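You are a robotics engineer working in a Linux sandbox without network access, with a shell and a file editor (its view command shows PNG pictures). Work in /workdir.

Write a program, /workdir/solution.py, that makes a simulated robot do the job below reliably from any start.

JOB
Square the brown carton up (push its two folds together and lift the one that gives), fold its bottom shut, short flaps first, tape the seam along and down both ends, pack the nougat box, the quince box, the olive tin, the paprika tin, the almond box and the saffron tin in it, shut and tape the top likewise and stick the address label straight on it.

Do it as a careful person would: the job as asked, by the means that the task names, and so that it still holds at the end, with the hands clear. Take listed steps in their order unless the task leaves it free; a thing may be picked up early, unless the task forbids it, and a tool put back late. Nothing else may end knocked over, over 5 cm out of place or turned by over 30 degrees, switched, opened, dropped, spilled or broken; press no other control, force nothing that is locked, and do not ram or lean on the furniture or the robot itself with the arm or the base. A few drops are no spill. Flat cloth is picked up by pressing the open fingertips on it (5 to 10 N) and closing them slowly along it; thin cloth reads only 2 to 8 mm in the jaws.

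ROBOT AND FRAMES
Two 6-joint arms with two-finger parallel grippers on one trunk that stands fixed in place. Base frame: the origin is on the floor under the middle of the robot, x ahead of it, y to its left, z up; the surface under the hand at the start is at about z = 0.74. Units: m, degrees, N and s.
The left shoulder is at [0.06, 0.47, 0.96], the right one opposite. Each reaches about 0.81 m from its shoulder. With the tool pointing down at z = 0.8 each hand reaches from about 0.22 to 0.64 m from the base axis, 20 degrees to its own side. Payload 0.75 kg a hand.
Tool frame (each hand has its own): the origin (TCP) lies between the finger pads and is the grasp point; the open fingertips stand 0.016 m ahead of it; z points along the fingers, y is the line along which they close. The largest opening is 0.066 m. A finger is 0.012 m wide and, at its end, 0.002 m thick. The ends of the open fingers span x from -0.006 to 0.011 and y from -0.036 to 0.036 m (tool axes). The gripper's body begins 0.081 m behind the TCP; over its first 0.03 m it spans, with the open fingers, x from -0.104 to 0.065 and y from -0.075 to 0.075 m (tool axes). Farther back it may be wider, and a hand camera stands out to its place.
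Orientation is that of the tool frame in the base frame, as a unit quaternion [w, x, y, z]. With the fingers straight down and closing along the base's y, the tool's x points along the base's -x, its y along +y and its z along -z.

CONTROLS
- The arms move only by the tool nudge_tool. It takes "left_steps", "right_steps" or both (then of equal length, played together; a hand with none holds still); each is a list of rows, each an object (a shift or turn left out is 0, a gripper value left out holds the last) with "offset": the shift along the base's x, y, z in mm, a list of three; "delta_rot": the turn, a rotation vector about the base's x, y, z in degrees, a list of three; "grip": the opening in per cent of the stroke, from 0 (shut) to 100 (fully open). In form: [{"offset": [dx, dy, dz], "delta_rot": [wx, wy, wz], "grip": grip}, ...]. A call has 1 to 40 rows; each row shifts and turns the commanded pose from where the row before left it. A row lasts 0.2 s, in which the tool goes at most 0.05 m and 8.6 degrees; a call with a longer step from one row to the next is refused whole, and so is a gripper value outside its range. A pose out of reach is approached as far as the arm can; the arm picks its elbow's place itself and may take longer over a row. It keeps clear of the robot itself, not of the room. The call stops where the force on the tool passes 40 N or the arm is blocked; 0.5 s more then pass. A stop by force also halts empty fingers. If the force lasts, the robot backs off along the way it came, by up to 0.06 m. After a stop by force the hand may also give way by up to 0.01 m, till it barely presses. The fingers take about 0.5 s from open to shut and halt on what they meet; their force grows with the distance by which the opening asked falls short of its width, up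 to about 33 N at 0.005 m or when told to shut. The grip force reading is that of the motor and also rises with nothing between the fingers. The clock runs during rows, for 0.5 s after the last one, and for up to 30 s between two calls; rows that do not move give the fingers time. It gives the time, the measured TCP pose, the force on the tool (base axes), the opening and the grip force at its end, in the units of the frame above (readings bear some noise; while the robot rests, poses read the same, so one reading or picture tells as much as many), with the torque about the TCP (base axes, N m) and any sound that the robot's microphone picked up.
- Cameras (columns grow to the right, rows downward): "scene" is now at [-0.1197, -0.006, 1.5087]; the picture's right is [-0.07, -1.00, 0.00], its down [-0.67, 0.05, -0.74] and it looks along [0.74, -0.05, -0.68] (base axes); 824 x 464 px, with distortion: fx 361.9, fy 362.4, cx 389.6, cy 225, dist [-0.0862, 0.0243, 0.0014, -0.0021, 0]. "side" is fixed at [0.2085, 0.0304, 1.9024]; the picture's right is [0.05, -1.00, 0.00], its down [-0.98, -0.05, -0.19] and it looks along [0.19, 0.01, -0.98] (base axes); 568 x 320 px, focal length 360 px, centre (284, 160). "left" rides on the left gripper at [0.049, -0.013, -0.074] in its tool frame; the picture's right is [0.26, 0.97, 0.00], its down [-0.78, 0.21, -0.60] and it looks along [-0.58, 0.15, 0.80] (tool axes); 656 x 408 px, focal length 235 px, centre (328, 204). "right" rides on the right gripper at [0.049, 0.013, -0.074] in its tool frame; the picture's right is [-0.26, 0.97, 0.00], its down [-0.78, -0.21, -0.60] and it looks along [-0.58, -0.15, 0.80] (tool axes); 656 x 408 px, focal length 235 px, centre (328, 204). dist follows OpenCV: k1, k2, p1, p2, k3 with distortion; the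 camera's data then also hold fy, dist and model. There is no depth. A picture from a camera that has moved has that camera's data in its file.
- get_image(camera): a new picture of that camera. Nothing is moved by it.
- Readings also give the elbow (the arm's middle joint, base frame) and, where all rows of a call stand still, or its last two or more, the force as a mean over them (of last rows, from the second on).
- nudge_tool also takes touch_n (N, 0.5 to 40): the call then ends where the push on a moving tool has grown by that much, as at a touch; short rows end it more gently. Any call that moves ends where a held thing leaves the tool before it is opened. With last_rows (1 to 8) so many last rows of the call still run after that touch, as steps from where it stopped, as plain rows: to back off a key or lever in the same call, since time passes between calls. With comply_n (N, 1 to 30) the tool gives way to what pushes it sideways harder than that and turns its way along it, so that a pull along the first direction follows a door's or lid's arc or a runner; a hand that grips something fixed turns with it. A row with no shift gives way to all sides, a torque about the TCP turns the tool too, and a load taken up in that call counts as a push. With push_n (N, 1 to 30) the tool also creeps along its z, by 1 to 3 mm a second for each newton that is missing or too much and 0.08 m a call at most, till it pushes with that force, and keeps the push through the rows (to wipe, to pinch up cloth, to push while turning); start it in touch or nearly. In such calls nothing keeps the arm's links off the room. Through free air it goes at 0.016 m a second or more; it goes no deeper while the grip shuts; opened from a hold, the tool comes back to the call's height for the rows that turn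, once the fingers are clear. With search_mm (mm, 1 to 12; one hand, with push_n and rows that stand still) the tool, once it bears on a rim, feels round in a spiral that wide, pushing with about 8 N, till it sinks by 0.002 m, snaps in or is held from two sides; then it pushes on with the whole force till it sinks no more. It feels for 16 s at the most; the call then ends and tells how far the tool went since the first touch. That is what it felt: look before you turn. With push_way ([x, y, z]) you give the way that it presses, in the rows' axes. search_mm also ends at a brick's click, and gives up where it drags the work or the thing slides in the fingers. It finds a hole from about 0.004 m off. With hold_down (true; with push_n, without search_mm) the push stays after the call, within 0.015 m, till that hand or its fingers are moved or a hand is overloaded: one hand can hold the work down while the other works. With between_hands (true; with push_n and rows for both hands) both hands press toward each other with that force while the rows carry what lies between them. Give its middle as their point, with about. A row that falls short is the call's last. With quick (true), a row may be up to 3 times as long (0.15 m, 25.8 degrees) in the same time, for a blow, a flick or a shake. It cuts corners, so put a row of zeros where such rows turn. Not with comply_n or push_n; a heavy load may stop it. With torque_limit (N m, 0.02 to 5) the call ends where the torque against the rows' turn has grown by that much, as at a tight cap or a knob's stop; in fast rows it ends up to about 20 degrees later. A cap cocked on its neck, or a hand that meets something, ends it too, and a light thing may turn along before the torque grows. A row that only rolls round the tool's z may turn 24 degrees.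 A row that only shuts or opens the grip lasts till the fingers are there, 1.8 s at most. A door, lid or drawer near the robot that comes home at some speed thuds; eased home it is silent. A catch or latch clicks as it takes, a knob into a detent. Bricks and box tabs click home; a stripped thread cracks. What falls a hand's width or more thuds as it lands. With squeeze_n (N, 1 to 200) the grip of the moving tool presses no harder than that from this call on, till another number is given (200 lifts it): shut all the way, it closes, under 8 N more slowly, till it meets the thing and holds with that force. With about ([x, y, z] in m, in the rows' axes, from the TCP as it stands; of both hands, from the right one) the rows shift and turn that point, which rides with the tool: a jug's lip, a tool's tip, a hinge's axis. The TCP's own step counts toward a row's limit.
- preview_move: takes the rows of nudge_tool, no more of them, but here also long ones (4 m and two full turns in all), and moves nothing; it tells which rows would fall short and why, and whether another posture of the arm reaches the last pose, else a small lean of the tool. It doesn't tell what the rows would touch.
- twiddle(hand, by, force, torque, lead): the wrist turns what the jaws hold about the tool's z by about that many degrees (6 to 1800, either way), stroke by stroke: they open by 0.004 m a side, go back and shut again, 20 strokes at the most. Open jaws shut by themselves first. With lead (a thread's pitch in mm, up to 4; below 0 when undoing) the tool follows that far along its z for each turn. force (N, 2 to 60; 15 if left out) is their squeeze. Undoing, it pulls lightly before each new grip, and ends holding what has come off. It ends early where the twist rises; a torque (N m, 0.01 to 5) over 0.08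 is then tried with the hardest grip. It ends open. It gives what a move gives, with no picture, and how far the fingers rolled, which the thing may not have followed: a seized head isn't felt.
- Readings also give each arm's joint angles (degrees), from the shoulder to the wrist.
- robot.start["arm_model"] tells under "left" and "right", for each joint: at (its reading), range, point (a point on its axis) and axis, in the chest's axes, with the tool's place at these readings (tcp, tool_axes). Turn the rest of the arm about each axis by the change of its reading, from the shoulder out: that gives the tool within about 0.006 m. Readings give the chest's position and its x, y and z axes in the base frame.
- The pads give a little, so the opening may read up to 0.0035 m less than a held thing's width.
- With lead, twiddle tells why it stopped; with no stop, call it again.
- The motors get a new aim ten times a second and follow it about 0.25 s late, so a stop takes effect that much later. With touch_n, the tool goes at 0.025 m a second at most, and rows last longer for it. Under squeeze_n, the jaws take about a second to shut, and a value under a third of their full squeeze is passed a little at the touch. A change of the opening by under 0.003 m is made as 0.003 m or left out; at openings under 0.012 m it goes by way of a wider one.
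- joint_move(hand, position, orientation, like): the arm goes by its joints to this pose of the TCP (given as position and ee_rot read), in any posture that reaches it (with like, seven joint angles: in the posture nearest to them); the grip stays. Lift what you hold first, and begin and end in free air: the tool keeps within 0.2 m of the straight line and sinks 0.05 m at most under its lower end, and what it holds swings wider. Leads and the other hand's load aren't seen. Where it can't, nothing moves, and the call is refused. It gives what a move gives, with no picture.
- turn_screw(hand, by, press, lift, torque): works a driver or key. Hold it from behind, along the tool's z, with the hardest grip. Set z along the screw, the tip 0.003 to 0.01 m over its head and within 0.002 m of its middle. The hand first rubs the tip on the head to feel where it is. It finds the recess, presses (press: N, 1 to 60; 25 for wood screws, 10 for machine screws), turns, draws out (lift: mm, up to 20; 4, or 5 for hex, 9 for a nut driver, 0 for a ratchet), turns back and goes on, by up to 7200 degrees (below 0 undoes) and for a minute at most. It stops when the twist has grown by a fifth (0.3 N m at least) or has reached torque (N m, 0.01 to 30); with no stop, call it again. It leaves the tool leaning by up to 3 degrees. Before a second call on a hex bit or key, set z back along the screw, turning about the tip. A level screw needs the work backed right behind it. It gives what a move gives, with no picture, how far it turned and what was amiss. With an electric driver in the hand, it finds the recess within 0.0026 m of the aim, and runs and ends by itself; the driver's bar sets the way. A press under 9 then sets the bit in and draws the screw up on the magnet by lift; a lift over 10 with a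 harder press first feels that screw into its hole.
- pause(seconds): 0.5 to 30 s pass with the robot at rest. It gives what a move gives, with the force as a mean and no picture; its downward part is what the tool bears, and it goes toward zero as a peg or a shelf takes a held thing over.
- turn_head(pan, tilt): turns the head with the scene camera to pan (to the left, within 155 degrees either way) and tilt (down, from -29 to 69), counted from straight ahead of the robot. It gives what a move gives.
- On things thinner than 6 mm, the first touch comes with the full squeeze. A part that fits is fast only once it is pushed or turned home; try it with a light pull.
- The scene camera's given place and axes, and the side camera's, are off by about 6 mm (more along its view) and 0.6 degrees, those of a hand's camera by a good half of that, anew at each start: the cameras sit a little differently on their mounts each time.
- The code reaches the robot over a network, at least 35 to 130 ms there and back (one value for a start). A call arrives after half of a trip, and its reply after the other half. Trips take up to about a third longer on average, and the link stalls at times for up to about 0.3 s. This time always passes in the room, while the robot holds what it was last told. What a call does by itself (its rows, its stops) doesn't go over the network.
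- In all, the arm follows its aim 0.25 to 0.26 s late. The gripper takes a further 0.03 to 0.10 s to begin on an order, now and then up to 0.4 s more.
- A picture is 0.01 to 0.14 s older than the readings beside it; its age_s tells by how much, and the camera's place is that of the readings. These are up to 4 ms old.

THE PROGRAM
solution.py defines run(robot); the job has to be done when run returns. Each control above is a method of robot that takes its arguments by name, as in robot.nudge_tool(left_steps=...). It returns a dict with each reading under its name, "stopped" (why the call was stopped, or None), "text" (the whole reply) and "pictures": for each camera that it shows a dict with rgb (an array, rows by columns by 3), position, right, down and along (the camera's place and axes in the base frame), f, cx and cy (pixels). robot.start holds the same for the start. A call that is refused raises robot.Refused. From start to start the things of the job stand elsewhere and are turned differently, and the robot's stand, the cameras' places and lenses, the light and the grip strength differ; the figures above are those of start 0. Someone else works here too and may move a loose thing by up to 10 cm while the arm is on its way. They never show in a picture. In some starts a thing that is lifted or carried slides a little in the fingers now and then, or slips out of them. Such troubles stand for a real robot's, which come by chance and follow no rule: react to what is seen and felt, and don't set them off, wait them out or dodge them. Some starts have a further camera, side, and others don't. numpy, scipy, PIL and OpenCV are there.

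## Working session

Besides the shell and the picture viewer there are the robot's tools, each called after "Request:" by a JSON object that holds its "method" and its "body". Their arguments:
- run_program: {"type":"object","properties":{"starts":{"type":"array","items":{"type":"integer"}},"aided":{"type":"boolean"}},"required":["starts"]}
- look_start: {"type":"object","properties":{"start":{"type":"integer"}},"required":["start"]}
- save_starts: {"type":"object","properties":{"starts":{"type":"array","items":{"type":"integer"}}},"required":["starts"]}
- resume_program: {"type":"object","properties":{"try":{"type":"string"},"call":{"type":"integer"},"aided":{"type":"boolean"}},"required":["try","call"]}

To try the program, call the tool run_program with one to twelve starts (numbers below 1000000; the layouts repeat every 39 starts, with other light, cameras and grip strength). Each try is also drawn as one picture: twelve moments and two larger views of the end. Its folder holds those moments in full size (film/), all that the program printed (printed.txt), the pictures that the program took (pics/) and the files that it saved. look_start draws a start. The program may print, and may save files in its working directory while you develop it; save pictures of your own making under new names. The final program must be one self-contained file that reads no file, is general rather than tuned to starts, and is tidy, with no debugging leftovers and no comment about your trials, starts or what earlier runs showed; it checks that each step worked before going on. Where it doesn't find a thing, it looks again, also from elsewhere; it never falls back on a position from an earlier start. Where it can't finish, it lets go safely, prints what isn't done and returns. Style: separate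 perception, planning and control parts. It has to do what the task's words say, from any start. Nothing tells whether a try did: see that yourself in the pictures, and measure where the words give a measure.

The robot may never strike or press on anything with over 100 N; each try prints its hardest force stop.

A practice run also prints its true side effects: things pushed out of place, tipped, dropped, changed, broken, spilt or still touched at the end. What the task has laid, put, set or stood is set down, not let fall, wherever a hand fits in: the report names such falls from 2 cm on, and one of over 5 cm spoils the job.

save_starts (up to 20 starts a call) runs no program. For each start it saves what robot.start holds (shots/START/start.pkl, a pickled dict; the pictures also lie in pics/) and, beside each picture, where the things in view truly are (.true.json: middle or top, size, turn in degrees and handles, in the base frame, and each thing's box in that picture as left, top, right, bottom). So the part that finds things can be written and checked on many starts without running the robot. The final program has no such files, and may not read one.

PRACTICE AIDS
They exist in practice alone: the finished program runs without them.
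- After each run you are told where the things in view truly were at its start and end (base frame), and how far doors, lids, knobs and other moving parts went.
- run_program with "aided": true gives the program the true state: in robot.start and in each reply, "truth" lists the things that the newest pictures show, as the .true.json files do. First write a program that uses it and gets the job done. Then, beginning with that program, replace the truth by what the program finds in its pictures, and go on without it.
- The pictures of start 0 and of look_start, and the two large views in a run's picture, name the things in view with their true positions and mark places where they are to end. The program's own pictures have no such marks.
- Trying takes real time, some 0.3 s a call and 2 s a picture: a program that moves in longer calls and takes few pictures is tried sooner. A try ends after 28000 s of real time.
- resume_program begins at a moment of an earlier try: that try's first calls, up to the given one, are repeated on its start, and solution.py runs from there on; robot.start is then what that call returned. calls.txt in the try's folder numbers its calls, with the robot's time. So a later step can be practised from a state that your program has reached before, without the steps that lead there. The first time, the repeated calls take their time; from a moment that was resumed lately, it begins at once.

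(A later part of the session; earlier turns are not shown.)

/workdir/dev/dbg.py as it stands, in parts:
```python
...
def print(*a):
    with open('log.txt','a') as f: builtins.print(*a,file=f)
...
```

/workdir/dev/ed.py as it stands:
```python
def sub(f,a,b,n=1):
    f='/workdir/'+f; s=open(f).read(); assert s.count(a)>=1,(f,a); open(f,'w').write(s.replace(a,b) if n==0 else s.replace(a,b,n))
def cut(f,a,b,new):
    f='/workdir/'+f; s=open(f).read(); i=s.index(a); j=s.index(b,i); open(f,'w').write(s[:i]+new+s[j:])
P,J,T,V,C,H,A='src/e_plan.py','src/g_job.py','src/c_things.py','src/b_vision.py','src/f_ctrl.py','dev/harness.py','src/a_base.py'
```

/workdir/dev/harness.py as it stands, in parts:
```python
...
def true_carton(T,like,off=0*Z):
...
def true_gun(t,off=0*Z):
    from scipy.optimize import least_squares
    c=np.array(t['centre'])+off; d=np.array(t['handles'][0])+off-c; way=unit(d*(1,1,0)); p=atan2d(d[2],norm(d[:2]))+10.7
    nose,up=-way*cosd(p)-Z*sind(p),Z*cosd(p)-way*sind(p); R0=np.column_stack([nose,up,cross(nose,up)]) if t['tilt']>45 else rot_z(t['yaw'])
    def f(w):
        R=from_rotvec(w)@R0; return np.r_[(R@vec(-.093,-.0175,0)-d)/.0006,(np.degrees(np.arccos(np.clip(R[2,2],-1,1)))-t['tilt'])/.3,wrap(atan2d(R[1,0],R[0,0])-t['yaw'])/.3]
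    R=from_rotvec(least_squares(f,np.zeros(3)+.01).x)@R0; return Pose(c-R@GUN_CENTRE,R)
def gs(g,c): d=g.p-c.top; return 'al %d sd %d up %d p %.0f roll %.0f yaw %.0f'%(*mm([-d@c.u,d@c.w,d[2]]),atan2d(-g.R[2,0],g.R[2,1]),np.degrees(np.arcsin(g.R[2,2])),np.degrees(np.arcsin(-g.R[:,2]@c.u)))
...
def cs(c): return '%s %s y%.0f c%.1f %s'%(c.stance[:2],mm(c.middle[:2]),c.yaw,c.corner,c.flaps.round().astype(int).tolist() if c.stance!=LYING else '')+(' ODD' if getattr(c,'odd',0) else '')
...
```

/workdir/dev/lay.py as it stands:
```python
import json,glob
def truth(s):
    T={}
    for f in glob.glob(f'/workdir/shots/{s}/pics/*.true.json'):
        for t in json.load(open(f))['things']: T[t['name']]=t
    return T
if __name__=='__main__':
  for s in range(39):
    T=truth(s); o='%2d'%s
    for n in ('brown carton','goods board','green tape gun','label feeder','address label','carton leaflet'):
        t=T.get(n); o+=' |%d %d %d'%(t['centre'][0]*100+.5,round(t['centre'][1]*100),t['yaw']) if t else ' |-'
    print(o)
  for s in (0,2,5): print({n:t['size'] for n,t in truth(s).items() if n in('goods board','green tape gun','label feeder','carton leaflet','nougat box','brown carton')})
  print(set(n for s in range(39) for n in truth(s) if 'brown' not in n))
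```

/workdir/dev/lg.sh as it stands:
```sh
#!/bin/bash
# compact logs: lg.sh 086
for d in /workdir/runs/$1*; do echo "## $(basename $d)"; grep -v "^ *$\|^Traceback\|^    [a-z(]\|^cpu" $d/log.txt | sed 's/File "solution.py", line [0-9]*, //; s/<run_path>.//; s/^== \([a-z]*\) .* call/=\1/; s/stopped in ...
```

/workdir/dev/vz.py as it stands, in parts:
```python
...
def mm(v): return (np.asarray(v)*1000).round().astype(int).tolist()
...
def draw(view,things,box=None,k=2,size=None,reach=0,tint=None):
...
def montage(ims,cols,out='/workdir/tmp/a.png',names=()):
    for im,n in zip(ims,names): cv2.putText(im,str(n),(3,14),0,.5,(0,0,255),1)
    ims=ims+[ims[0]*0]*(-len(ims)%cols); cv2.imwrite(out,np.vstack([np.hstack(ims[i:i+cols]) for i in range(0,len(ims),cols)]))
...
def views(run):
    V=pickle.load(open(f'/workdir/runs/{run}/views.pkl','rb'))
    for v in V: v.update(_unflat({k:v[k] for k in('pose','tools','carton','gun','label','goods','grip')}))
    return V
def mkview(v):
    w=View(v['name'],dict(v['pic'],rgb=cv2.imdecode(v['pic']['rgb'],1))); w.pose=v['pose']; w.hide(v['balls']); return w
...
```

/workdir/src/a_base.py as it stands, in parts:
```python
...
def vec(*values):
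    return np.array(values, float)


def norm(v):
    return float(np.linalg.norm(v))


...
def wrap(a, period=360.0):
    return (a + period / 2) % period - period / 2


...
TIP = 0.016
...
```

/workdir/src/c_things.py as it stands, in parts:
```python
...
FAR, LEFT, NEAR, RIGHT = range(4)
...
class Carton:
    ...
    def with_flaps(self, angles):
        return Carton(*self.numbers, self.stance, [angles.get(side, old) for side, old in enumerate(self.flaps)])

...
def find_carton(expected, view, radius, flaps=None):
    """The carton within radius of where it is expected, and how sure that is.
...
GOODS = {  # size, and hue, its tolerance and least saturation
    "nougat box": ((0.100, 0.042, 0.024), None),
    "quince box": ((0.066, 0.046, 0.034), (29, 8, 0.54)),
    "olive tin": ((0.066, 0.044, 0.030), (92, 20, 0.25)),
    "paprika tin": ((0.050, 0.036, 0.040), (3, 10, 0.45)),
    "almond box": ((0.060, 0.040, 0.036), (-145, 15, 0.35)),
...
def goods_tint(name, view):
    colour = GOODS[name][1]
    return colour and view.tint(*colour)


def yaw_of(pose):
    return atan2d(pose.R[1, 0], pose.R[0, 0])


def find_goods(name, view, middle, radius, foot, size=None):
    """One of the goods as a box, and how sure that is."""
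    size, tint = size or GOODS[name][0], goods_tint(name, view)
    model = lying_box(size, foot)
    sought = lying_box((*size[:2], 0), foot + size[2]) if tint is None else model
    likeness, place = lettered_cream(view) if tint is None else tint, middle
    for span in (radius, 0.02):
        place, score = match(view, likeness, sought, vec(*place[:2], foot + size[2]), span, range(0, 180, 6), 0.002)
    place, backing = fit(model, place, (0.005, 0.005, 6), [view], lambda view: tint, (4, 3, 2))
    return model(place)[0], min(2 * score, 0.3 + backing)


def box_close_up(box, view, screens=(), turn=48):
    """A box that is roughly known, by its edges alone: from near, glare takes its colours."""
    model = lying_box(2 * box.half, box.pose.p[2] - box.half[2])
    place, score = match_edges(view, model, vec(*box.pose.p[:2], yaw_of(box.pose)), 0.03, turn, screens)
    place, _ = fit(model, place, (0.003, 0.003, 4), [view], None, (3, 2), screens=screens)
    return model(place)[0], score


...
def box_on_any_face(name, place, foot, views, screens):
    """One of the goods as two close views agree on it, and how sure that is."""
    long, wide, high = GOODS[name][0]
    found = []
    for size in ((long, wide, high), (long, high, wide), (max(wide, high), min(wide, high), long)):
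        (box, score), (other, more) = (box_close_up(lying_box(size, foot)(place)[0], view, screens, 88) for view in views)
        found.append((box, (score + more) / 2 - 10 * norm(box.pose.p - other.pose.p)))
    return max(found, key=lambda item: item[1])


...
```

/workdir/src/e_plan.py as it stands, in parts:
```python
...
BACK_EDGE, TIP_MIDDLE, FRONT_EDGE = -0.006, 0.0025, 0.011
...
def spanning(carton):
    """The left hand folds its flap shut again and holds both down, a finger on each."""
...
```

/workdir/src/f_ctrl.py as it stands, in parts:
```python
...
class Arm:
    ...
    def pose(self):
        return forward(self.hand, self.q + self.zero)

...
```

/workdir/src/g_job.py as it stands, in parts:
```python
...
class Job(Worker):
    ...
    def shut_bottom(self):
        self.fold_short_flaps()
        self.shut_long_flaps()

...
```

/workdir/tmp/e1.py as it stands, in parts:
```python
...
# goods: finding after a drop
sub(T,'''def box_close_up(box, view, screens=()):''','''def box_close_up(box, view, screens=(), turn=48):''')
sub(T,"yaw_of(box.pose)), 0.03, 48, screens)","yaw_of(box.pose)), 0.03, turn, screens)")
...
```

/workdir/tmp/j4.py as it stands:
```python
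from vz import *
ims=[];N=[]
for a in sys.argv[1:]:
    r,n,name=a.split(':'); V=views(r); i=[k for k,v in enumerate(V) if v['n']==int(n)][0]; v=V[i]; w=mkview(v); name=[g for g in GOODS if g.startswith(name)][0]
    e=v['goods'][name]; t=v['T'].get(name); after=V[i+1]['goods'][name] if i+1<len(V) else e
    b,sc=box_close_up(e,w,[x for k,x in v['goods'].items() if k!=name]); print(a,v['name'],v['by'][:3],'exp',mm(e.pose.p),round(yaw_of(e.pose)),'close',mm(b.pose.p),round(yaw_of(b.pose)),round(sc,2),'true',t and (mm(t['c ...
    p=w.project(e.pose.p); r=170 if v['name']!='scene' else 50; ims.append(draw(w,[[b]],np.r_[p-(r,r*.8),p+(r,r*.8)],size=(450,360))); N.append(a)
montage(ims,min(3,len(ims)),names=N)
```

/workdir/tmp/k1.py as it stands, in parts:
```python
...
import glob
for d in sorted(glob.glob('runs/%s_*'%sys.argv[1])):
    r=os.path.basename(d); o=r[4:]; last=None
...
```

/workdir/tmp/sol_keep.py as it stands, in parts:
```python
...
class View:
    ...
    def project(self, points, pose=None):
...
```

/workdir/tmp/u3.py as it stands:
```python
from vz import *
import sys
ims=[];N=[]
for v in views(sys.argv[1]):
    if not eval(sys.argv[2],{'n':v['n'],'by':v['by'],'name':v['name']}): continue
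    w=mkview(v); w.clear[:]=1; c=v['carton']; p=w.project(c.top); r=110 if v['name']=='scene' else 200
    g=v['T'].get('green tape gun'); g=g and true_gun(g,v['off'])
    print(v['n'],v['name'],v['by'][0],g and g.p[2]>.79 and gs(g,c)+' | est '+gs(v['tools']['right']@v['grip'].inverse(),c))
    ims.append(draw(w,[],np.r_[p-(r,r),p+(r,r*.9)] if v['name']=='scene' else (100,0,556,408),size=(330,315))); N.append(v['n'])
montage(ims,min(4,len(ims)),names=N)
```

```bash
cd /workdir && dev/lg.sh 104 170 | grep -v "^flat\|taped True"
```

```text
## 104_start114
=finding 0 t0 
=squaring 45 t88 
  lying 75 ly [385, -76] y-96 c90.6  d [-1, 0] -0.1 0.1
=standing 75 t158 =folding 84 t178 =taping 125 t269 
  taped False lid 0.29 near 0.07 far 0.00
  tape 189 on [385, -72] y28 c88.1 [90, 89, 90, 90] !!VISION on [382, -73] y27 c90.1 [90, 66, 90, 86]
  line_up 192 on [385, -72] y28 c88.1 [90, 90, 90, 90] !!VISION on [382, -73] y27 c90.3 [90, 66, 90, 86]
  taped False lid 0.29 near 0.07 far 0.00
  tape 276 on [385, -72] y28 c88.1 [90, 90, 90, 90] !!VISION on [382, -73] y28 c90.1 [90, 66, 90, 89]
  line_up 279 on [385, -73] y28 c88.1 [90, 90, 90, 90] !!VISION on [382, -73] y27 c90.2 [90, 66, 90, 88]
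  !300 t549 send  6 (right hand): the held thing left the tool; the commanded   [-0.6, 1.1, 2.1] [0.3, -0.3, 1.8]
  !303 t552 send  right hand out of reach, approached as far as the arm can  [-2.5, -5.7, 15.0] [1.7, 1.0, -0.5]
=turning 372 t656 =packing 397 t732 =folding 499 t925 
  raise_long_flaps 541 up [373, -40] y31 c92.7 [84, 7, 81, 8] d [0, 0] -1.1 0.0
=taping 556 t1090 
=sticking 618 t1189 == end call 656 t1256 
## 104_start115
=finding 0 t0 
=squaring 46 t100 
  lying 69 ly [386, 17] y-102 c92.0  d [0, 0] 0.1 -0.5
=standing 69 t156 =folding 78 t177 =taping 135 t304 
  pin 166 on [352, -60] y33 c88.4 [90, 90, 90, 53] !!VISION on [352, -61] y33 c89.0 [90, 90, 90, 90]
  tape 195 on [353, -60] y33 c88.8 [90, 90, 87, 42] !!VISION on [353, -61] y33 c89.5 [90, 89, 90, 90]
  taped False lid 0.07 near 0.01 
  tape 197 on [353, -60] y33 c88.8 [90, 89, 87, 42] !!VISION on [353, -60] y33 c89.1 [90, 54, 90, 55]
  line_up 200 on [352, -60] y33 c88.8 [88, 53, 87, 42] !!VISION on [353, -60] y33 c88.9 [89, 54, 89, 56]
=turning 275 t532 
  bring_to 285 ? on [400, 12] y34 c90.4 [90, 89, 90, 89]
=packing 304 t617 =folding 419 t813 
  which 434 ? up [403, 17] y33 c90.8 [84, -69, 83, -75]
  fold_short_flaps 435 ? up [403, 17] y33 c90.6 [85, -69, 83, -75]
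  raise_long_flaps 447 ? up [402, 15] y33 c91.5 [84, 6, 82, 9]
  bring_to 463 ? up [384, -30] y28 c91.8 [84, 6, 82, 9]
=taping 479 t964 
  tape 538 ? up [386, -31] y28 c92.0 [90, 89, 90, 90]
=sticking 542 t1066 == end call 585 t1149 
## 104_start116
=finding 0 t0 
=squaring 46 t106 
  lying 76 ly [386, 34] y-79 c92.0  d [-2, -1] -0.3 -0.6
=standing 76 t178 =folding 85 t200 =taping 144 t334 
  !154 t349 send  6 (right hand): the held thing left the tool; the commanded   [-1.0, 2.8, 2.5] [0.8, 0.0, -0.1]
  !170 t374 send  6 (right hand): the held thing left the tool; the commanded   [-0.8, 3.8, 1.5] [0.6, 0.3, 0.1]
  pin 213 on [360, -68] y35 c90.1 [90, 90, 90, 42] !!VISION on [359, -68] y34 c90.1 [90, 90, 90, 90]
  tape 240 on [361, -62] y35 c92.1 [90, 90, 89, 42] !!VISION on [360, -64] y35 c92.2 [90, 89, 90, 90]
  taped False lid 0.04 near 0.00 
  tape 242 on [361, -62] y35 c92.1 [90, 89, 89, 42] !!VISION on [358, -63] y35 c92.8 [89, 54, 90, 41]
  pin 285 on [362, -63] y35 c92.3 [90, 90, 90, 48] !!VISION on [360, -64] y34 c92.4 [90, 90, 90, 89]
  tape 314 on [361, -62] y35 c92.1 [90, 90, 89, 46] !!VISION on [361, -64] y35 c92.4 [90, 89, 90, 90]
  taped False lid 0.03 near 0.01 
  tape 316 on [361, -62] y35 c92.1 [90, 89, 89, 46] !!VISION on [358, -63] y34 c92.8 [90, 54, 90, 44]
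=turning 392 t757 
  bring_to 401 ? on [386, 26] y33 c92.7 [90, 88, 90, 90]
=packing 420 t846 =folding 543 t1074 
  bring_to 580 ? up [352, -15] y33 c90.1 [84, 5, 84, 9]
=taping 596 t1223 
  tape 655 ? up [355, -14] y33 c89.4 [90, 89, 90, 89]
=sticking 659 t1330 == end call 697 t1400 
## 104_start117
=finding 0 t0 
=squaring 46 t101 
  lay_ready 53 ly [415, 33] y-94 c2.0  d [0, 0] 0.4 0.8
  lying 82 ly [394, 45] y-100 c89.5  d [-1, 0] 0.2 -0.2
=standing 82 t175 =folding 91 t196 
  span_long_flaps 245 on [324, 41] y34 c90.2 [90, 87, 111, 1] !!VISION on [332, 26] y18 c93.0 [90, 90, 90, 90]
  which 249 on [319, 47] y23 c89.6 [87, 48, 86, 0] !!VISION on [316, 44] y23 c91.8 [82, 35, 85, 2]
=taping 277 t587 
=turning 344 t691 
  bring_to 360 ? on [397, 12] y32 c89.4 [90, 89, 90, 89]
=packing 379 t776 
  in line_up
  in <lambda>
  in see_goods
                            2 * expected.half)
  in find_goods
ValueError: The truth value of an array with more than one element is ambiguous. Use a.any() or a.all()

## 104_start118
=finding 0 t0 
=squaring 46 t97 
  lying 76 ly [423, 8] y-100 c92.0  d [0, 1] -0.0 -0.7
=standing 76 t165 =folding 85 t186 =taping 144 t314 
  pin 171 on [349, -60] y34 c90.4 [92, 90, 92, 42] !!VISION on [349, -59] y33 c90.2 [90, 89, 90, 90]
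  tape 204 on [349, -58] y34 c91.1 [90, 89, 88, 42] !!VISION on [350, -59] y34 c91.2 [90, 88, 90, 89]
  taped False lid 0.02 near 0.00 
  tape 206 on [349, -58] y34 c91.1 [90, 88, 88, 42] !!VISION on [349, -58] y33 c91.4 [90, 54, 89, 57]
  line_up 209 on [349, -58] y34 c91.1 [87, 53, 88, 42] !!VISION on [349, -58] y33 c91.2 [90, 54, 89, 57]
=turning 289 t542 =packing 320 t623 =folding 432 t834 =taping 492 t985 
   gun 508 al -131 sd -4 up 36 p 62 roll 1 yaw 7 | true al -135 sd -9 up 30 p 62 roll 2 yaw 7 shift [8, 2, 2] turn [ 0. -3. -0.] w21.7 
=sticking 556 t1086 == end call 595 t1156 
## 104_start119
=finding 0 t0 
=squaring 47 t97 
  lay_ready 54 ly [455, -15] y-91 c2.0  d [0, 0] -0.2 0.4
  lay_ready 61 ly [458, -12] y-90 c2.0  d [-1, 0] -0.1 0.4
  lay_ready 68 ly [458, -12] y-91 c2.0  d [-1, 0] 0.0 0.7
  POP ly [461, -10] y-92 c3.0  -> ly [469, 1] y-89 c2.0  ODD -174/15 171/9; -160/13 167/23; -155/17 155/100;
  lying 115 ? ly [468, 56] y-90 c3.0 
  lying 144 ly [466, 46] y-97 c90.5  d [0, 0] -0.4 -0.2
=standing 144 t277 =folding 153 t297 =taping 208 t421 
=turning 273 t527 =packing 302 t615 
  in line_up
  in <lambda>
  in see_goods
                            2 * expected.half)
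  in find_goods
ValueError: The truth value of an array with more than one element is ambiguous. Use a.any() or a.all()

## 104_start120
=finding 0 t0 
=squaring 46 t99 
  lying 76 ly [380, 4] y-91 c92.0  d [0, 0] 0.2 0.4
=standing 76 t170 =folding 85 t192 =taping 143 t332 
=turning 207 t433 =packing 236 t514 =folding 341 t711 
  fold_short_flaps 357 up [374, -24] y27 c90.8 [84, -72, 83, -72] !!VISION up [375, -24] y27 c90.8 [85, -71, 36, -73]
  line_up 360 up [375, -23] y27 c91.2 [87, -72, 83, -72] !!VISION up [375, -24] y27 c90.4 [85, -70, 35, -73]
=taping 397 t879 
  pin 426 up [374, -26] y28 c90.7 [90, 90, 90, 41] !!VISION up [375, -26] y28 c90.3 [90, 90, 90, 89]
  tape 456 up [373, -26] y28 c91.7 [90, 90, 90, 39] !!VISION up [373, -27] y28 c91.7 [90, 92, 90, 89]
  taped False lid 0.11 near 0.00 
  tape 458 up [373, -26] y28 c91.2 [90, 92, 90, 39] !!VISION up [374, -26] y28 c91.2 [89, 40, 89, 37]
=sticking 540 t1108 
  address label 554 !!VISION [-19, -5, 0] 1 tilt 2
  address label 564 !!VISION [-18, -5, 0] 1 tilt 2
  address label 574 !!VISION [-18, -5, 0] 1 tilt 2
  in run
  in stick_label
  in take_label
Failure: the label does not come off

## 104_start121
=finding 0 t0 
=squaring 46 t96 
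  lying 76 ly [366, -100] y-90 c90.4  d [-1, -1] 0.0 -1.0
=standing 76 t168 =folding 85 t190 =taping 204 t455 
=turning 269 t556 =packing 298 t637 =folding 411 t836 =taping 471 t1005 
=sticking 537 t1107 == end call 582 t1187 
## 104_start122
=finding 0 t0 
=squaring 46 t97 
  lay_ready 53 ly [412, -33] y-106 c2.0  d [0, 0] -0.4 0.3
  lying 76 ly [412, -30] y-106 c90.9  d [-1, 1] -0.4 -0.3
=standing 76 t167 =folding 85 t188 =taping 142 t315 
=turning 206 t420 =packing 234 t500 
  !327 t671 send  7 (left hand): the held thing left the tool; the commanded p  [2.1, -1.3, 0.3] [-0.5, -0.8, 0.1]
  almond box 330 !!VISION [23, 16, -12] -40 tilt 90
  almond box 334 !!VISION [4, -1, 0] -44 tilt 90
  almond box 336 !!VISION [2, -1, 0] -44 tilt 90
=folding 367 t740 
  !376 t763 send  1 (left hand): the force on the tool passed its limit at 40   [0.1, 1.4, 5.4] [1.3, -0.6, 1.0]
  fold_short_flaps 383 up [377, -32] y26 c90.3 [83, -70, 82, -73] !!VISION up [376, -31] y26 c90.3 [71, -70, 79, -74]
  line_up 386 up [378, -31] y26 c90.2 [53, -71, 80, -73] !!VISION up [376, -31] y26 c89.8 [71, -70, 79, -74]
  !392 t815 send  1 (left hand): the force on the tool passed its limit at 44   [-0.3, 1.9, 4.4] [1.2, -0.8, 1.0]
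  line_up 402 up [383, -34] y24 c90.2 [54, -71, 82, -73] !!VISION up [381, -34] y24 c89.9 [75, -70, 82, -73]
  !408 t868 send  1 (left hand): the force on the tool passed its limit at 44   [-1.3, 1.9, 5.9] [0.4, -0.8, 1.2]
  which 414 ? up [389, -36] y22 c90.6 [83, -70, 83, -73]
  fold_short_flaps 415 ? up [388, -36] y22 c90.6 [71, -69, 80, -73]
  line_up 418 up [390, -37] y22 c90.3 [54, -71, 82, -73] !!VISION up [389, -36] y22 c90.0 [71, -69, 80, -73]
  !424 t920 send  1 (left hand): the force on the tool passed its limit at 48   [-0.1, 1.0, 4.3] [0.9, 0.9, 1.3]
  which 430 ? up [396, -41] y18 c90.6 [83, -69, 83, -73]
  fold_short_flaps 431 ? up [396, -41] y18 c90.4 [69, -69, 80, -73]
  in run
  in shut_top
  in fold_short_flaps
Failure: the short flaps do not stay folded

## 104_start123
=finding 0 t0 
=squaring 46 t104 
  lying 76 ly [413, -66] y-101 c92.0  d [-1, 0] 0.1 1.0
=standing 76 t172 =folding 85 t193 =taping 127 t288 
=turning 192 t389 =packing 223 t471 
  saffron tin 319 !!VISION [-5, 1, 0] 6 tilt 0
=folding 333 t668 
  raise_long_flaps 361 up [373, -39] y29 c92.6 [85, 7, 83, 8] d [0, 1] 0.0 0.0
=taping 378 t787 
=sticking 440 t888 == end call 482 t962 
## 104_start124
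=finding 0 t0 
=squaring 46 t99 
  lying 76 ly [431, -24] y-91 c92.0  d [-1, 0] -0.3 -0.0
=standing 76 t167 =folding 85 t188 =taping 172 t369 
=turning 231 t465 =packing 262 t546 =folding 383 t763 
  raise_long_flaps 411 up [369, -36] y30 c92.1 [84, 7, 84, 8] d [0, 0] -0.3 0.0
=taping 428 t879 
=sticking 493 t980 == end call 538 t1054 
## 104_start125
=finding 0 t0 
=squaring 46 t95 
  lay_ready 53 ly [441, 2] y-51 c2.0  d [-2, 1] -0.0 0.6
  lay_ready 60 ly [439, -2] y-71 c2.0  d [-2, 1] -0.1 0.9
  POP ly [422, -2] y-78 c2.3  -> ly [426, 14] y-76 c2.1  ODD -172/9 172/8; -169/10 170/20; -168/11 168/32; -168/11 167/43; -166/11 165/55; -152/19 151/101;
  lying 89 ? ly [416, 26] y-79 c2.3 
  POP ly [423, 0] y-79 c2.3  -> ly [430, 6] y-79 c2.0  ODD -173/6 170/6; -174/6 170/16; -174/5 168/30; -173/5 168/42; -173/6 167/54; -173/6 165/67; -173/6 162/80; -169/7 
  !114 t216 send  11 (right hand): the arm was blocked (hand on something outs  [1.1, 0.1, -1.0] [2.5, 1.4, -0.5]
  lying 120 ? ly [451, -15] y-78 c2.1 
  POP ly [450, -15] y-78 c2.1  -> ly [452, -4] y-78 c2.1  ODD -173/7 171/9; -173/8 171/22; -168/10 169/33; -168/11 168/44; -167/11 165/57; -157/17 155/103;
  lying 139 ? ly [448, 16] y-78 c2.0 
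  lying 169 ly [423, -2] y-78 c92.0  d [-3, 1] 0.1 -1.0
=standing 169 t366 =folding 178 t387 =taping 267 t571 
=turning 330 t668 =packing 361 t748 =folding 479 t947 =taping 519 t1060 
   gun 548 al 32 sd -2 up 12 p 55 roll 1 yaw -1 | true al 40 sd 1 up 12 p 57 roll 0 yaw -1 shift [2, 1, 2] turn [1. 2. 3.] w22.3 
=sticking 580 t1157 == end call 613 t1222 
```

```bash
cd /workdir && export PYTHONPATH=dev:tmp:$PYTHONPATH OMP_NUM_THREADS=1 && python3 - <<'E'
from ed import *
sub(T,'''size, tint = size or GOODS[name][0], goods_tint(name, view)''','''size, tint = GOODS[name][0] if size is None else size, goods_tint(name, view)''')
E
grep -c "taped False" runs/096_*/log.txt runs/101_*/log.txt | grep -v ":0"; grep -h "taped" runs/104_start114/log.txt
python3 - <<'E'
from vz import *
for r in ('104_start117','104_start119'):
    print([(v['n'],v['name'],v['by'][0]) for v in views(r)[-4:]])
E
```

```text
runs/096_start92/log.txt:4
  taped False lid 0.29 near 0.07 far 0.00
  taped False lid 0.29 near 0.07 far 0.00
  taped True lid 0.29 near 0.08 far 0.26
  taped True lid 0.25 near 0.15 far 0.27
[(464, 'left', 'see_goods'), (473, 'scene', 'see_carton'), (481, 'left', 'see_goods'), (482, 'scene', 'see_goods')]
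[(317, 'scene', 'see_carton'), (318, 'scene', 'pack_all'), (320, 'left', 'see_goods'), (321, 'scene', 'see_goods')]
```

```bash
cd /workdir && export PYTHONPATH=dev:tmp:$PYTHONPATH OMP_NUM_THREADS=1 && python3 tmp/j4.py 104_start117:481:saffron 104_start117:482:saffron 104_start119:320:nougat; python3 - <<'E'
from vz import *
for r,n,name in (('104_start117',482,'saffron tin'),('104_start119',321,'nougat box')):
    v=[v for v in views(r) if v['n']==n][0]; e=v['goods'][name]; b,s=find_goods(name,mkview(v),e.pose.p,.15,e.pose.p[2]-e.half[2],2*e.half); t=v['T'][name]; print(mm(b.pose.p),yaw_of(b.pose),s,mm(t['centre']+v['off']),t['yaw'])
E
```

```text
104_start117:481:saffron left ['see_goods', '<lambda>', 'line_up'] exp [678, 455, 762] 24 close [682, 454, 762] 17 0.43 true ([678, 453, 762], 109.0, 0)
104_start117:482:saffron scene ['see_goods', '<lambda>', 'line_up'] exp [678, 455, 762] 24 close [681, 455, 762] 20 0.73 true ([678, 453, 762], 109.0, 0)
104_start119:320:nougat left ['see_goods', '<lambda>', 'line_up'] exp [331, 191, 762] -2 close [333, 201, 762] 7 0.33 true ([343, 276, 762], -173.0, 0)
[677, 454, 762] 23.851412428579604 0.8478583693504333 [678, 453, 762] 109.0
[344, 275, 762] 5.898136073647709 0.8217391304347825 [343, 276, 762] -173.0
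```

View /workdir/tmp/a.png

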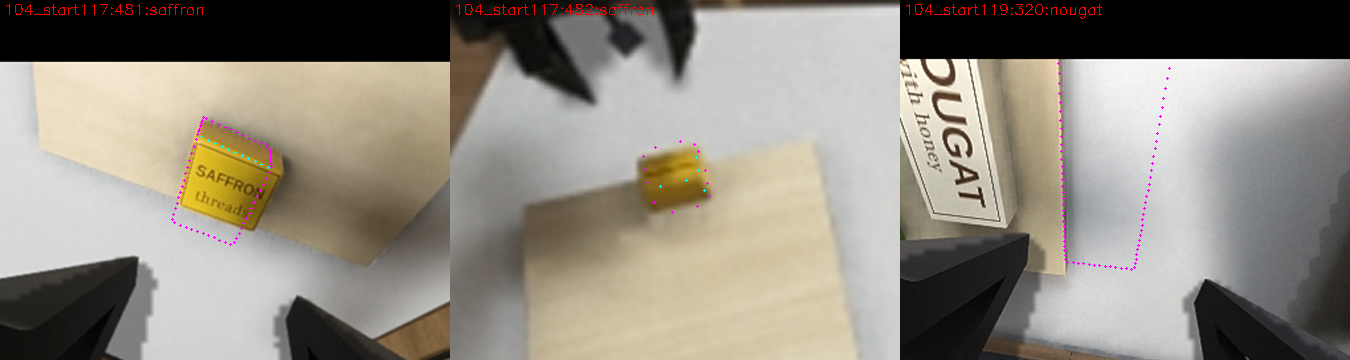

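```bash
cd /workdir && export PYTHONPATH=dev:tmp:$PYTHONPATH OMP_NUM_THREADS=1 && python3 - <<'E'
from ed import *
sub(T,'def box_close_up(box, view, screens=(), turn=48):','def box_close_up(box, view, screens=()):')
sub(T,'0.03, turn, screens)','0.03, 88, screens)')
sub(T,'view, screens, 88) for view','view, screens) for view')
E
cat > tmp/j5.py <<'E'
from vz import *
from multiprocessing import Pool
def one(d):
    r=os.path.basename(d); o=[]
    for v in views(r):
        if v['name']=='left' and v['by'][0]=='see_goods':
            name=next(iter(v['goods'])); t=v['T'].get(name)
            if not t or t['tilt']: continue
            b,s=box_close_up(v['goods'][name],mkview(v),[x for k,x in v['goods'].items() if k!=name]); e=b.pose.p-t['centre']-v['off']; a=wrap(yaw_of(b.pose)-t['yaw'],180)
            o.append((r[9:],v['n'],name[:3],round(float(s),2),mm(e[:2]),round(a)))
    return o
A=sum(Pool().map(one,sorted(glob.glob('runs/104_*'))),[]); print(len(A),np.percentile([a[3] for a in A],[0,10,50]))
for a in A:
    if a[3]<.55 or norm(a[4])>5 or abs(a[5])>4: print(a)
E
python3 tmp/j5.py; sed -n '/^def match_edges/,/^def /p' src/b_vision.py
```

```text
74 [0.3 0.7 0.8]
('114', 488, 'saf', 0.71, [-3, 3], 6)
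('116', 466, 'oli', 0.67, [-1, 1], -5)
('116', 482, 'pap', 0.69, [-5, 2], 1)
('118', 352, 'qui', 0.96, [-6, 2], 0)
('118', 370, 'oli', 0.74, [-5, 1], 1)
('118', 386, 'pap', 0.69, [-5, -1], -1)
('118', 415, 'saf', 0.74, [-5, 1], 3)
('119', 320, 'nou', 0.33, [-10, -76], 0)
('122', 351, 'saf', 0.7, [5, -3], -2)
('123', 319, 'saf', 0.71, [-5, 1], 6)
('124', 280, 'nou', 0.87, [3, 5], 0)
def match_edges(view, model, guess, radius, turn, screens=(), cell=0.002):
    """The (x, y, yaw) near the guess at which the model's edges lie best on edges of the picture."""
    gauge = edge_gauge(view, max(0.6 * cell * view.focal[0] / norm(view.pose.p - model(guess)[0].pose.p), 0.8))
    steps = np.arange(-radius, radius + 1e-6, cell)
    shifts = np.array([(x, y, 0) for x in steps for y in steps])
    best = (-1.0, guess)
    for yaw in guess[2] + np.arange(-turn, turn + 1, 4):
        outline = Outline(model(vec(*guess[:2], yaw)), view, screens=screens)
        if len(outline.uv) > 10:
            scores = gauge(outline, outline.points + shifts[:, None])
            if scores.max() > best[0]:
                best = (scores.max(), vec(*(guess[:2] + shifts[scores.argmax(), :2]), yaw))
    return best[1], best[0]
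```

```bash
cd /workdir && export PYTHONPATH=dev:tmp:$PYTHONPATH OMP_NUM_THREADS=1 && python3 tmp/u3.py 104_start118 "by[0]=='see_gun_in_hand' and n<172 or 215<n<250 and by[0]=='see_gun_in_hand' and n<245" | head -12
```

```text
159 scene see_gun_in_hand al -133 sd -21 up 33 p 62 roll 5 yaw 6 | est al -135 sd 0 up 30 p 62 roll 0 yaw 5
161 scene see_gun_in_hand al -135 sd -3 up 24 p 63 roll -0 yaw 5 | est al -135 sd -1 up 30 p 62 roll 0 yaw 5
163 scene see_gun_in_hand al -135 sd -3 up -45 p 76 roll -0 yaw 10 | est al -136 sd -2 up -42 p 75 roll 0 yaw 10
168 scene see_gun_in_hand al -55 sd 3 up 12 p 62 roll -1 yaw -1 | est al -40 sd 2 up 13 p 66 roll -1 yaw 0
240 scene see_gun_in_hand al -132 sd -12 up 30 p 63 roll 3 yaw 6 | est al -133 sd 0 up 30 p 62 roll 0 yaw 5
242 scene see_gun_in_hand al -140 sd -5 up 29 p 62 roll 0 yaw 5 | est al -138 sd -2 up 33 p 61 roll 0 yaw 5
244 scene see_gun_in_hand al -139 sd -4 up -45 p 75 roll -0 yaw 9 | est al -137 sd -1 up -40 p 75 roll 0 yaw 10
```

View /workdir/tmp/a.png

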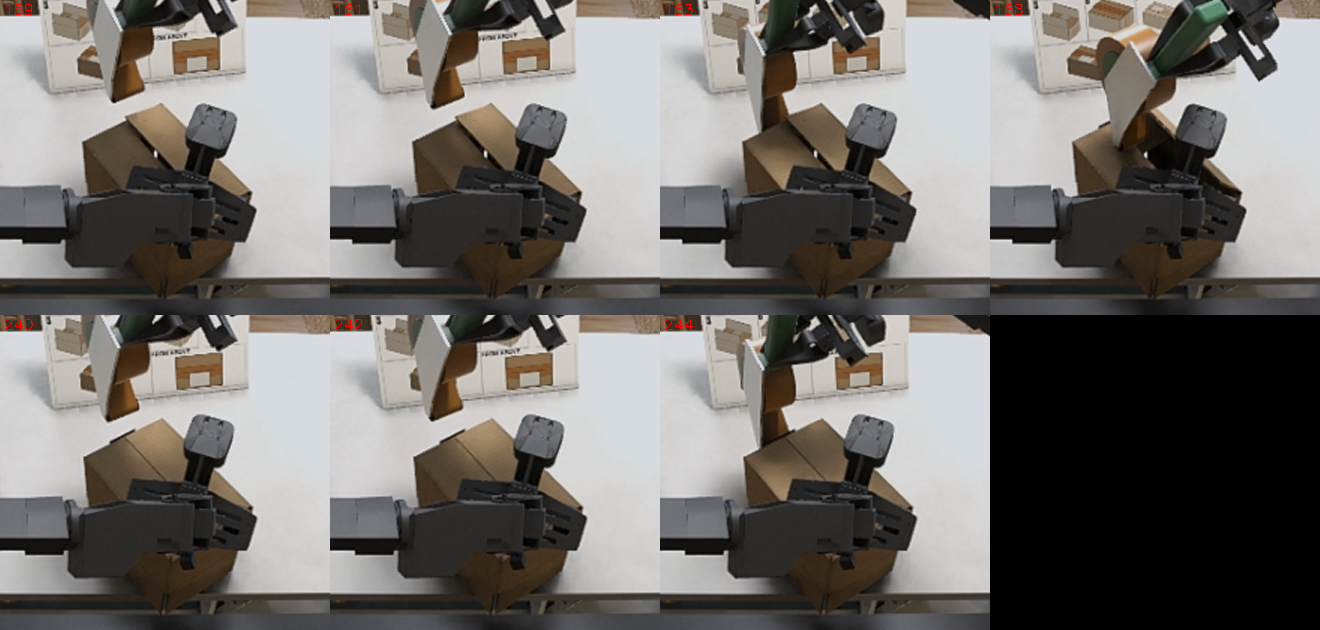

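```bash
cd /workdir && export PYTHONPATH=dev:tmp:$PYTHONPATH OMP_NUM_THREADS=1 && cat > tmp/j6.py <<'E'
from vz import *
from multiprocessing import Pool
def one(d):
    r=os.path.basename(d); o=[]; V=views(r)
    for i,v in enumerate(V):
        if v['name']=='scene' and v['by'][0]=='see_carton' and v['by'][2] in('span_long_flaps','shut_long_flaps') and v['tools']['left'].p[2]<.95:
            e=V[i+1]['carton']; t=true_carton(v['T'],e.with_flaps(dict.fromkeys(range(4),-1)),v['off']); L=v['tools']['left']; want=spanning(e)[-1][0]
            pin=[w for w in V[i:] if 'pin' in w['by']][:1]; tp=pin and true_carton(pin[0]['T'],e.with_flaps(dict.fromkeys(range(4),-1)),v['off'])
            K=np.c_[e.u,e.w,Z]; tips=[mm((L@vec(FRONT_EDGE,y,TIP)-e.top)@K) for y in (-.035,.035)]
            w=mkview(v); c,b=find_carton(e,w,.004,{LEFT:(70,90),RIGHT:(60,90)})
            o.append('%s %d %s true %s c%.1f est %s wide %s tips %s pin %s'%(r[9:],v['n'],e.stance[:2],t and t.flaps.round().astype(int).tolist(),t.corner if t else 0,e.flaps[[1,3]].round(),c.flaps[[1,3]].round(),tips,tp and round(tp.flaps[3])))
    return o
for o in sum(Pool().map(one,sorted(glob.glob('runs/%s_*'%sys.argv[1]))),[]): print(o)
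E
python3 tmp/j6.py 104
```

```text
114 125 on true [90, 90, 90, 90] c88.2 est [90. 90.] wide [91. 85.] tips [[-100, -23, -1], [-41, 16, -1]] pin 90
114 204 on true [90, 90, 90, 90] c88.1 est [90. 90.] wide [89. 88.] tips [[-103, -17, -1], [-46, 22, -1]] pin 90
114 292 on true [90, 90, 90, 90] c88.1 est [90. 90.] wide [89. 88.] tips [[-102, -19, -2], [-45, 22, -1]] pin 90
114 556 up true [93, 90, 92, 90] c91.0 est [90. 90.] wide [91. 84.] tips [[-101, -18, -2], [-43, 21, -2]] pin 90
115 135 on true [90, 90, -1, 90] c88.0 est [90. 90.] wide [90. 85.] tips [[-103, -16, -3], [-44, 22, -3]] pin 53
115 211 on true [90, 90, 90, 90] c89.0 est [90. 90.] wide [90. 84.] tips [[-100, -23, -3], [-43, 17, -3]] pin 90
115 479 up true [-1, 91, 94, 91] c90.6 est [90. 90.] wide [88. 87.] tips [[-101, -18, -3], [-44, 21, -3]] pin 91
116 144 on true [91, 90, -1, 88] c89.2 est [90. 90.] wide [91. 86.] tips [[-103, -15, 1], [-45, 23, 2]] pin 42
116 256 on true [90, 90, -1, 84] c92.0 est [90. 90.] wide [83. 85.] tips [[-103, -16, 0], [-45, 23, 1]] pin 48
116 333 on true [90, 90, -1, 85] c92.0 est [90. 90.] wide [81. 89.] tips [[-102, -18, 1], [-44, 22, 2]] pin 90
116 596 up true [-1, 91, 94, 88] c89.4 est [90. 89.] wide [91. 85.] tips [[-105, -20, 0], [-47, 19, 1]] pin 91
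117 245 on true [-1, 87, 111, 1] c90.2 est [90. 90.] wide [89. 85.] tips [[-71, -93, -38], [-23, -42, -35]] pin 90
117 277 on true [90, 90, 90, 90] c87.7 est [90. 90.] wide [91. 88.] tips [[-99, -20, -2], [-40, 19, -2]] pin 90
118 144 on true [92, 90, -1, 87] c89.6 est [89. 90.] wide [85. 88.] tips [[-106, -16, 0], [-47, 22, 1]] pin 42
118 221 on true [91, 90, -1, 90] c90.6 est [90. 90.] wide [91. 88.] tips [[-102, -19, 0], [-44, 20, 0]] pin 90
118 492 up true [-1, 91, 96, 89] c89.9 est [90. 90.] wide [91. 85.] tips [[-106, -20, -1], [-48, 19, 0]] pin 91
119 208 on true [91, 90, 90, 90] c88.8 est [90. 90.] wide [91. 88.] tips [[-101, -17, -1], [-42, 21, -1]] pin 90
120 143 on true [90, 90, 90, 90] c88.8 est [91. 90.] wide [91. 88.] tips [[-102, -18, -1], [-43, 20, -1]] pin 90
120 397 up true [-1, 91, 94, 91] c90.7 est [90. 90.] wide [90. 87.] tips [[-102, -20, -2], [-44, 20, -2]] pin 41
120 475 up true [-1, 90, 92, 90] c90.7 est [90. 90.] wide [90. 87.] tips [[-103, -20, -2], [-45, 21, -1]] pin 90
121 204 on true [90, 90, 90, 90] c88.1 est [90. 90.] wide [90. 88.] tips [[-100, -21, -2], [-42, 18, -2]] pin 90
121 471 up true [-1, 90, 93, 91] c90.8 est [90. 90.] wide [87. 89.] tips [[-100, -18, -2], [-42, 22, -2]] pin 91
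122 142 on true [91, 90, -1, 90] c89.9 est [90. 90.] wide [91. 90.] tips [[-104, -19, -1], [-46, 21, -1]] pin 90
123 127 on true [90, 90, 90, 90] c87.9 est [90. 90.] wide [91. 88.] tips [[-100, -21, -2], [-42, 18, -2]] pin 90
123 378 up true [-1, 90, 92, 90] c91.0 est [90. 90.] wide [90. 87.] tips [[-102, -18, -2], [-44, 22, -2]] pin 90
124 172 on true [90, 90, -1, 90] c88.7 est [90. 90.] wide [90. 90.] tips [[-101, -19, -1], [-42, 19, -1]] pin 90
124 428 up true [-1, 90, 93, 91] c90.9 est [90. 90.] wide [91. 89.] tips [[-100, -8, -1], [-40, 29, -1]] pin 90
125 267 on true [90, 90, 90, 90] c89.2 est [90. 90.] wide [91. 86.] tips [[-101, -27, -3], [-44, 13, -3]] pin 90
125 519 up true [-1, 90, 93, 90] c90.7 est [90. 90.] wide [88. 86.] tips [[-102, -20, -3], [-45, 20, -3]] pin 90
```

```bash
cd /workdir && export PYTHONPATH=dev:tmp:$PYTHONPATH OMP_NUM_THREADS=1 && cat > tmp/j7.py <<'E'
from vz import *
ims=[];N=[]
for a in sys.argv[1:]:
    r,n0=a.split(':'); V=[v for v in views(r) if v['n']>=int(n0) and v['name']=='scene']
    k=[i for i,v in enumerate(V) if 'pin' in v['by']][0]; k2=[i for i,v in enumerate(V) if 'is_taped' in v['by']][0]
    for v in [V[k-2],V[k-1],V[k],V[k2]]:
        w=mkview(v); w.clear[:]=1; c=v['carton']; p=w.project(c.top+c.u*.03); R=75
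        g=v['T'].get('green tape gun'); g=g and true_gun(g,v['off']); t=true_carton(v['T'],c.with_flaps(dict.fromkeys(range(4),-1)),v['off'])
        print(r[9:],v['n'],g and g.p[2]>.79 and gs(g,c),t and cs(t))
        ims.append(draw(w,[],np.r_[p-(R,R),p+(R,R*.7)],size=(330,280))); N.append(r[9:]+' %d'%v['n'])
montage(ims,4,names=N)
E
python3 tmp/j7.py 104_start115:135 104_start116:256 104_start120:397 104_start114:125
```

```text
115 156 al -135 sd -3 up -43 p 75 roll 0 yaw 9 on [350, -59] y34 c87.9 [90, 90, -1, 90]
115 163 al -49 sd 18 up 14 p 63 roll -6 yaw -0 on [350, -59] y34 c87.9 [90, 90, -1, 90]
115 166 al -46 sd 23 up 14 p 63 roll -6 yaw -2 on [352, -60] y33 c88.4 [90, 90, 90, 53]
115 196 False on [353, -60] y33 c88.8 [-1, -1, 87, 42]
116 276 al -137 sd -1 up -42 p 75 roll 1 yaw 8 on [363, -65] y35 c92.3 [90, 90, -1, 80]
116 282 al -44 sd 9 up 13 p 65 roll -2 yaw -2 on [363, -65] y35 c92.3 [90, 90, 90, 49]
116 285 al -45 sd 11 up 13 p 65 roll -2 yaw -3 on [362, -63] y35 c92.3 [90, 90, 90, 48]
116 315 False on [361, -62] y35 c92.1 [-1, -1, 89, 46]
120 416 al -131 sd 1 up -39 p 77 roll 0 yaw 7 up [374, -26] y28 c90.7 [-1, 91, 94, 91]
120 423 al -47 sd 20 up 14 p 63 roll -5 yaw -4 up [374, -26] y28 c90.7 [-1, 91, 97, 91]
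120 426 al -45 sd 25 up 14 p 64 roll -6 yaw -2 up [374, -26] y28 c90.7 [90, 90, 90, 41]
120 457 False up [373, -26] y28 c91.7 [-1, -1, -1, 39]
114 145 al -135 sd -2 up -41 p 76 roll -0 yaw 11 on [384, -72] y28 c88.1 [90, 90, 90, 90]
114 151 al -49 sd 15 up 14 p 64 roll -6 yaw 1 on [384, -72] y28 c88.1 [90, 90, 90, 90]
114 154 al -49 sd 14 up 14 p 63 roll -5 yaw -0 on [384, -72] y28 c88.1 [90, 90, 90, 90]
114 185 False on [385, -72] y28 c88.1 [-1, -1, 90, 90]
```

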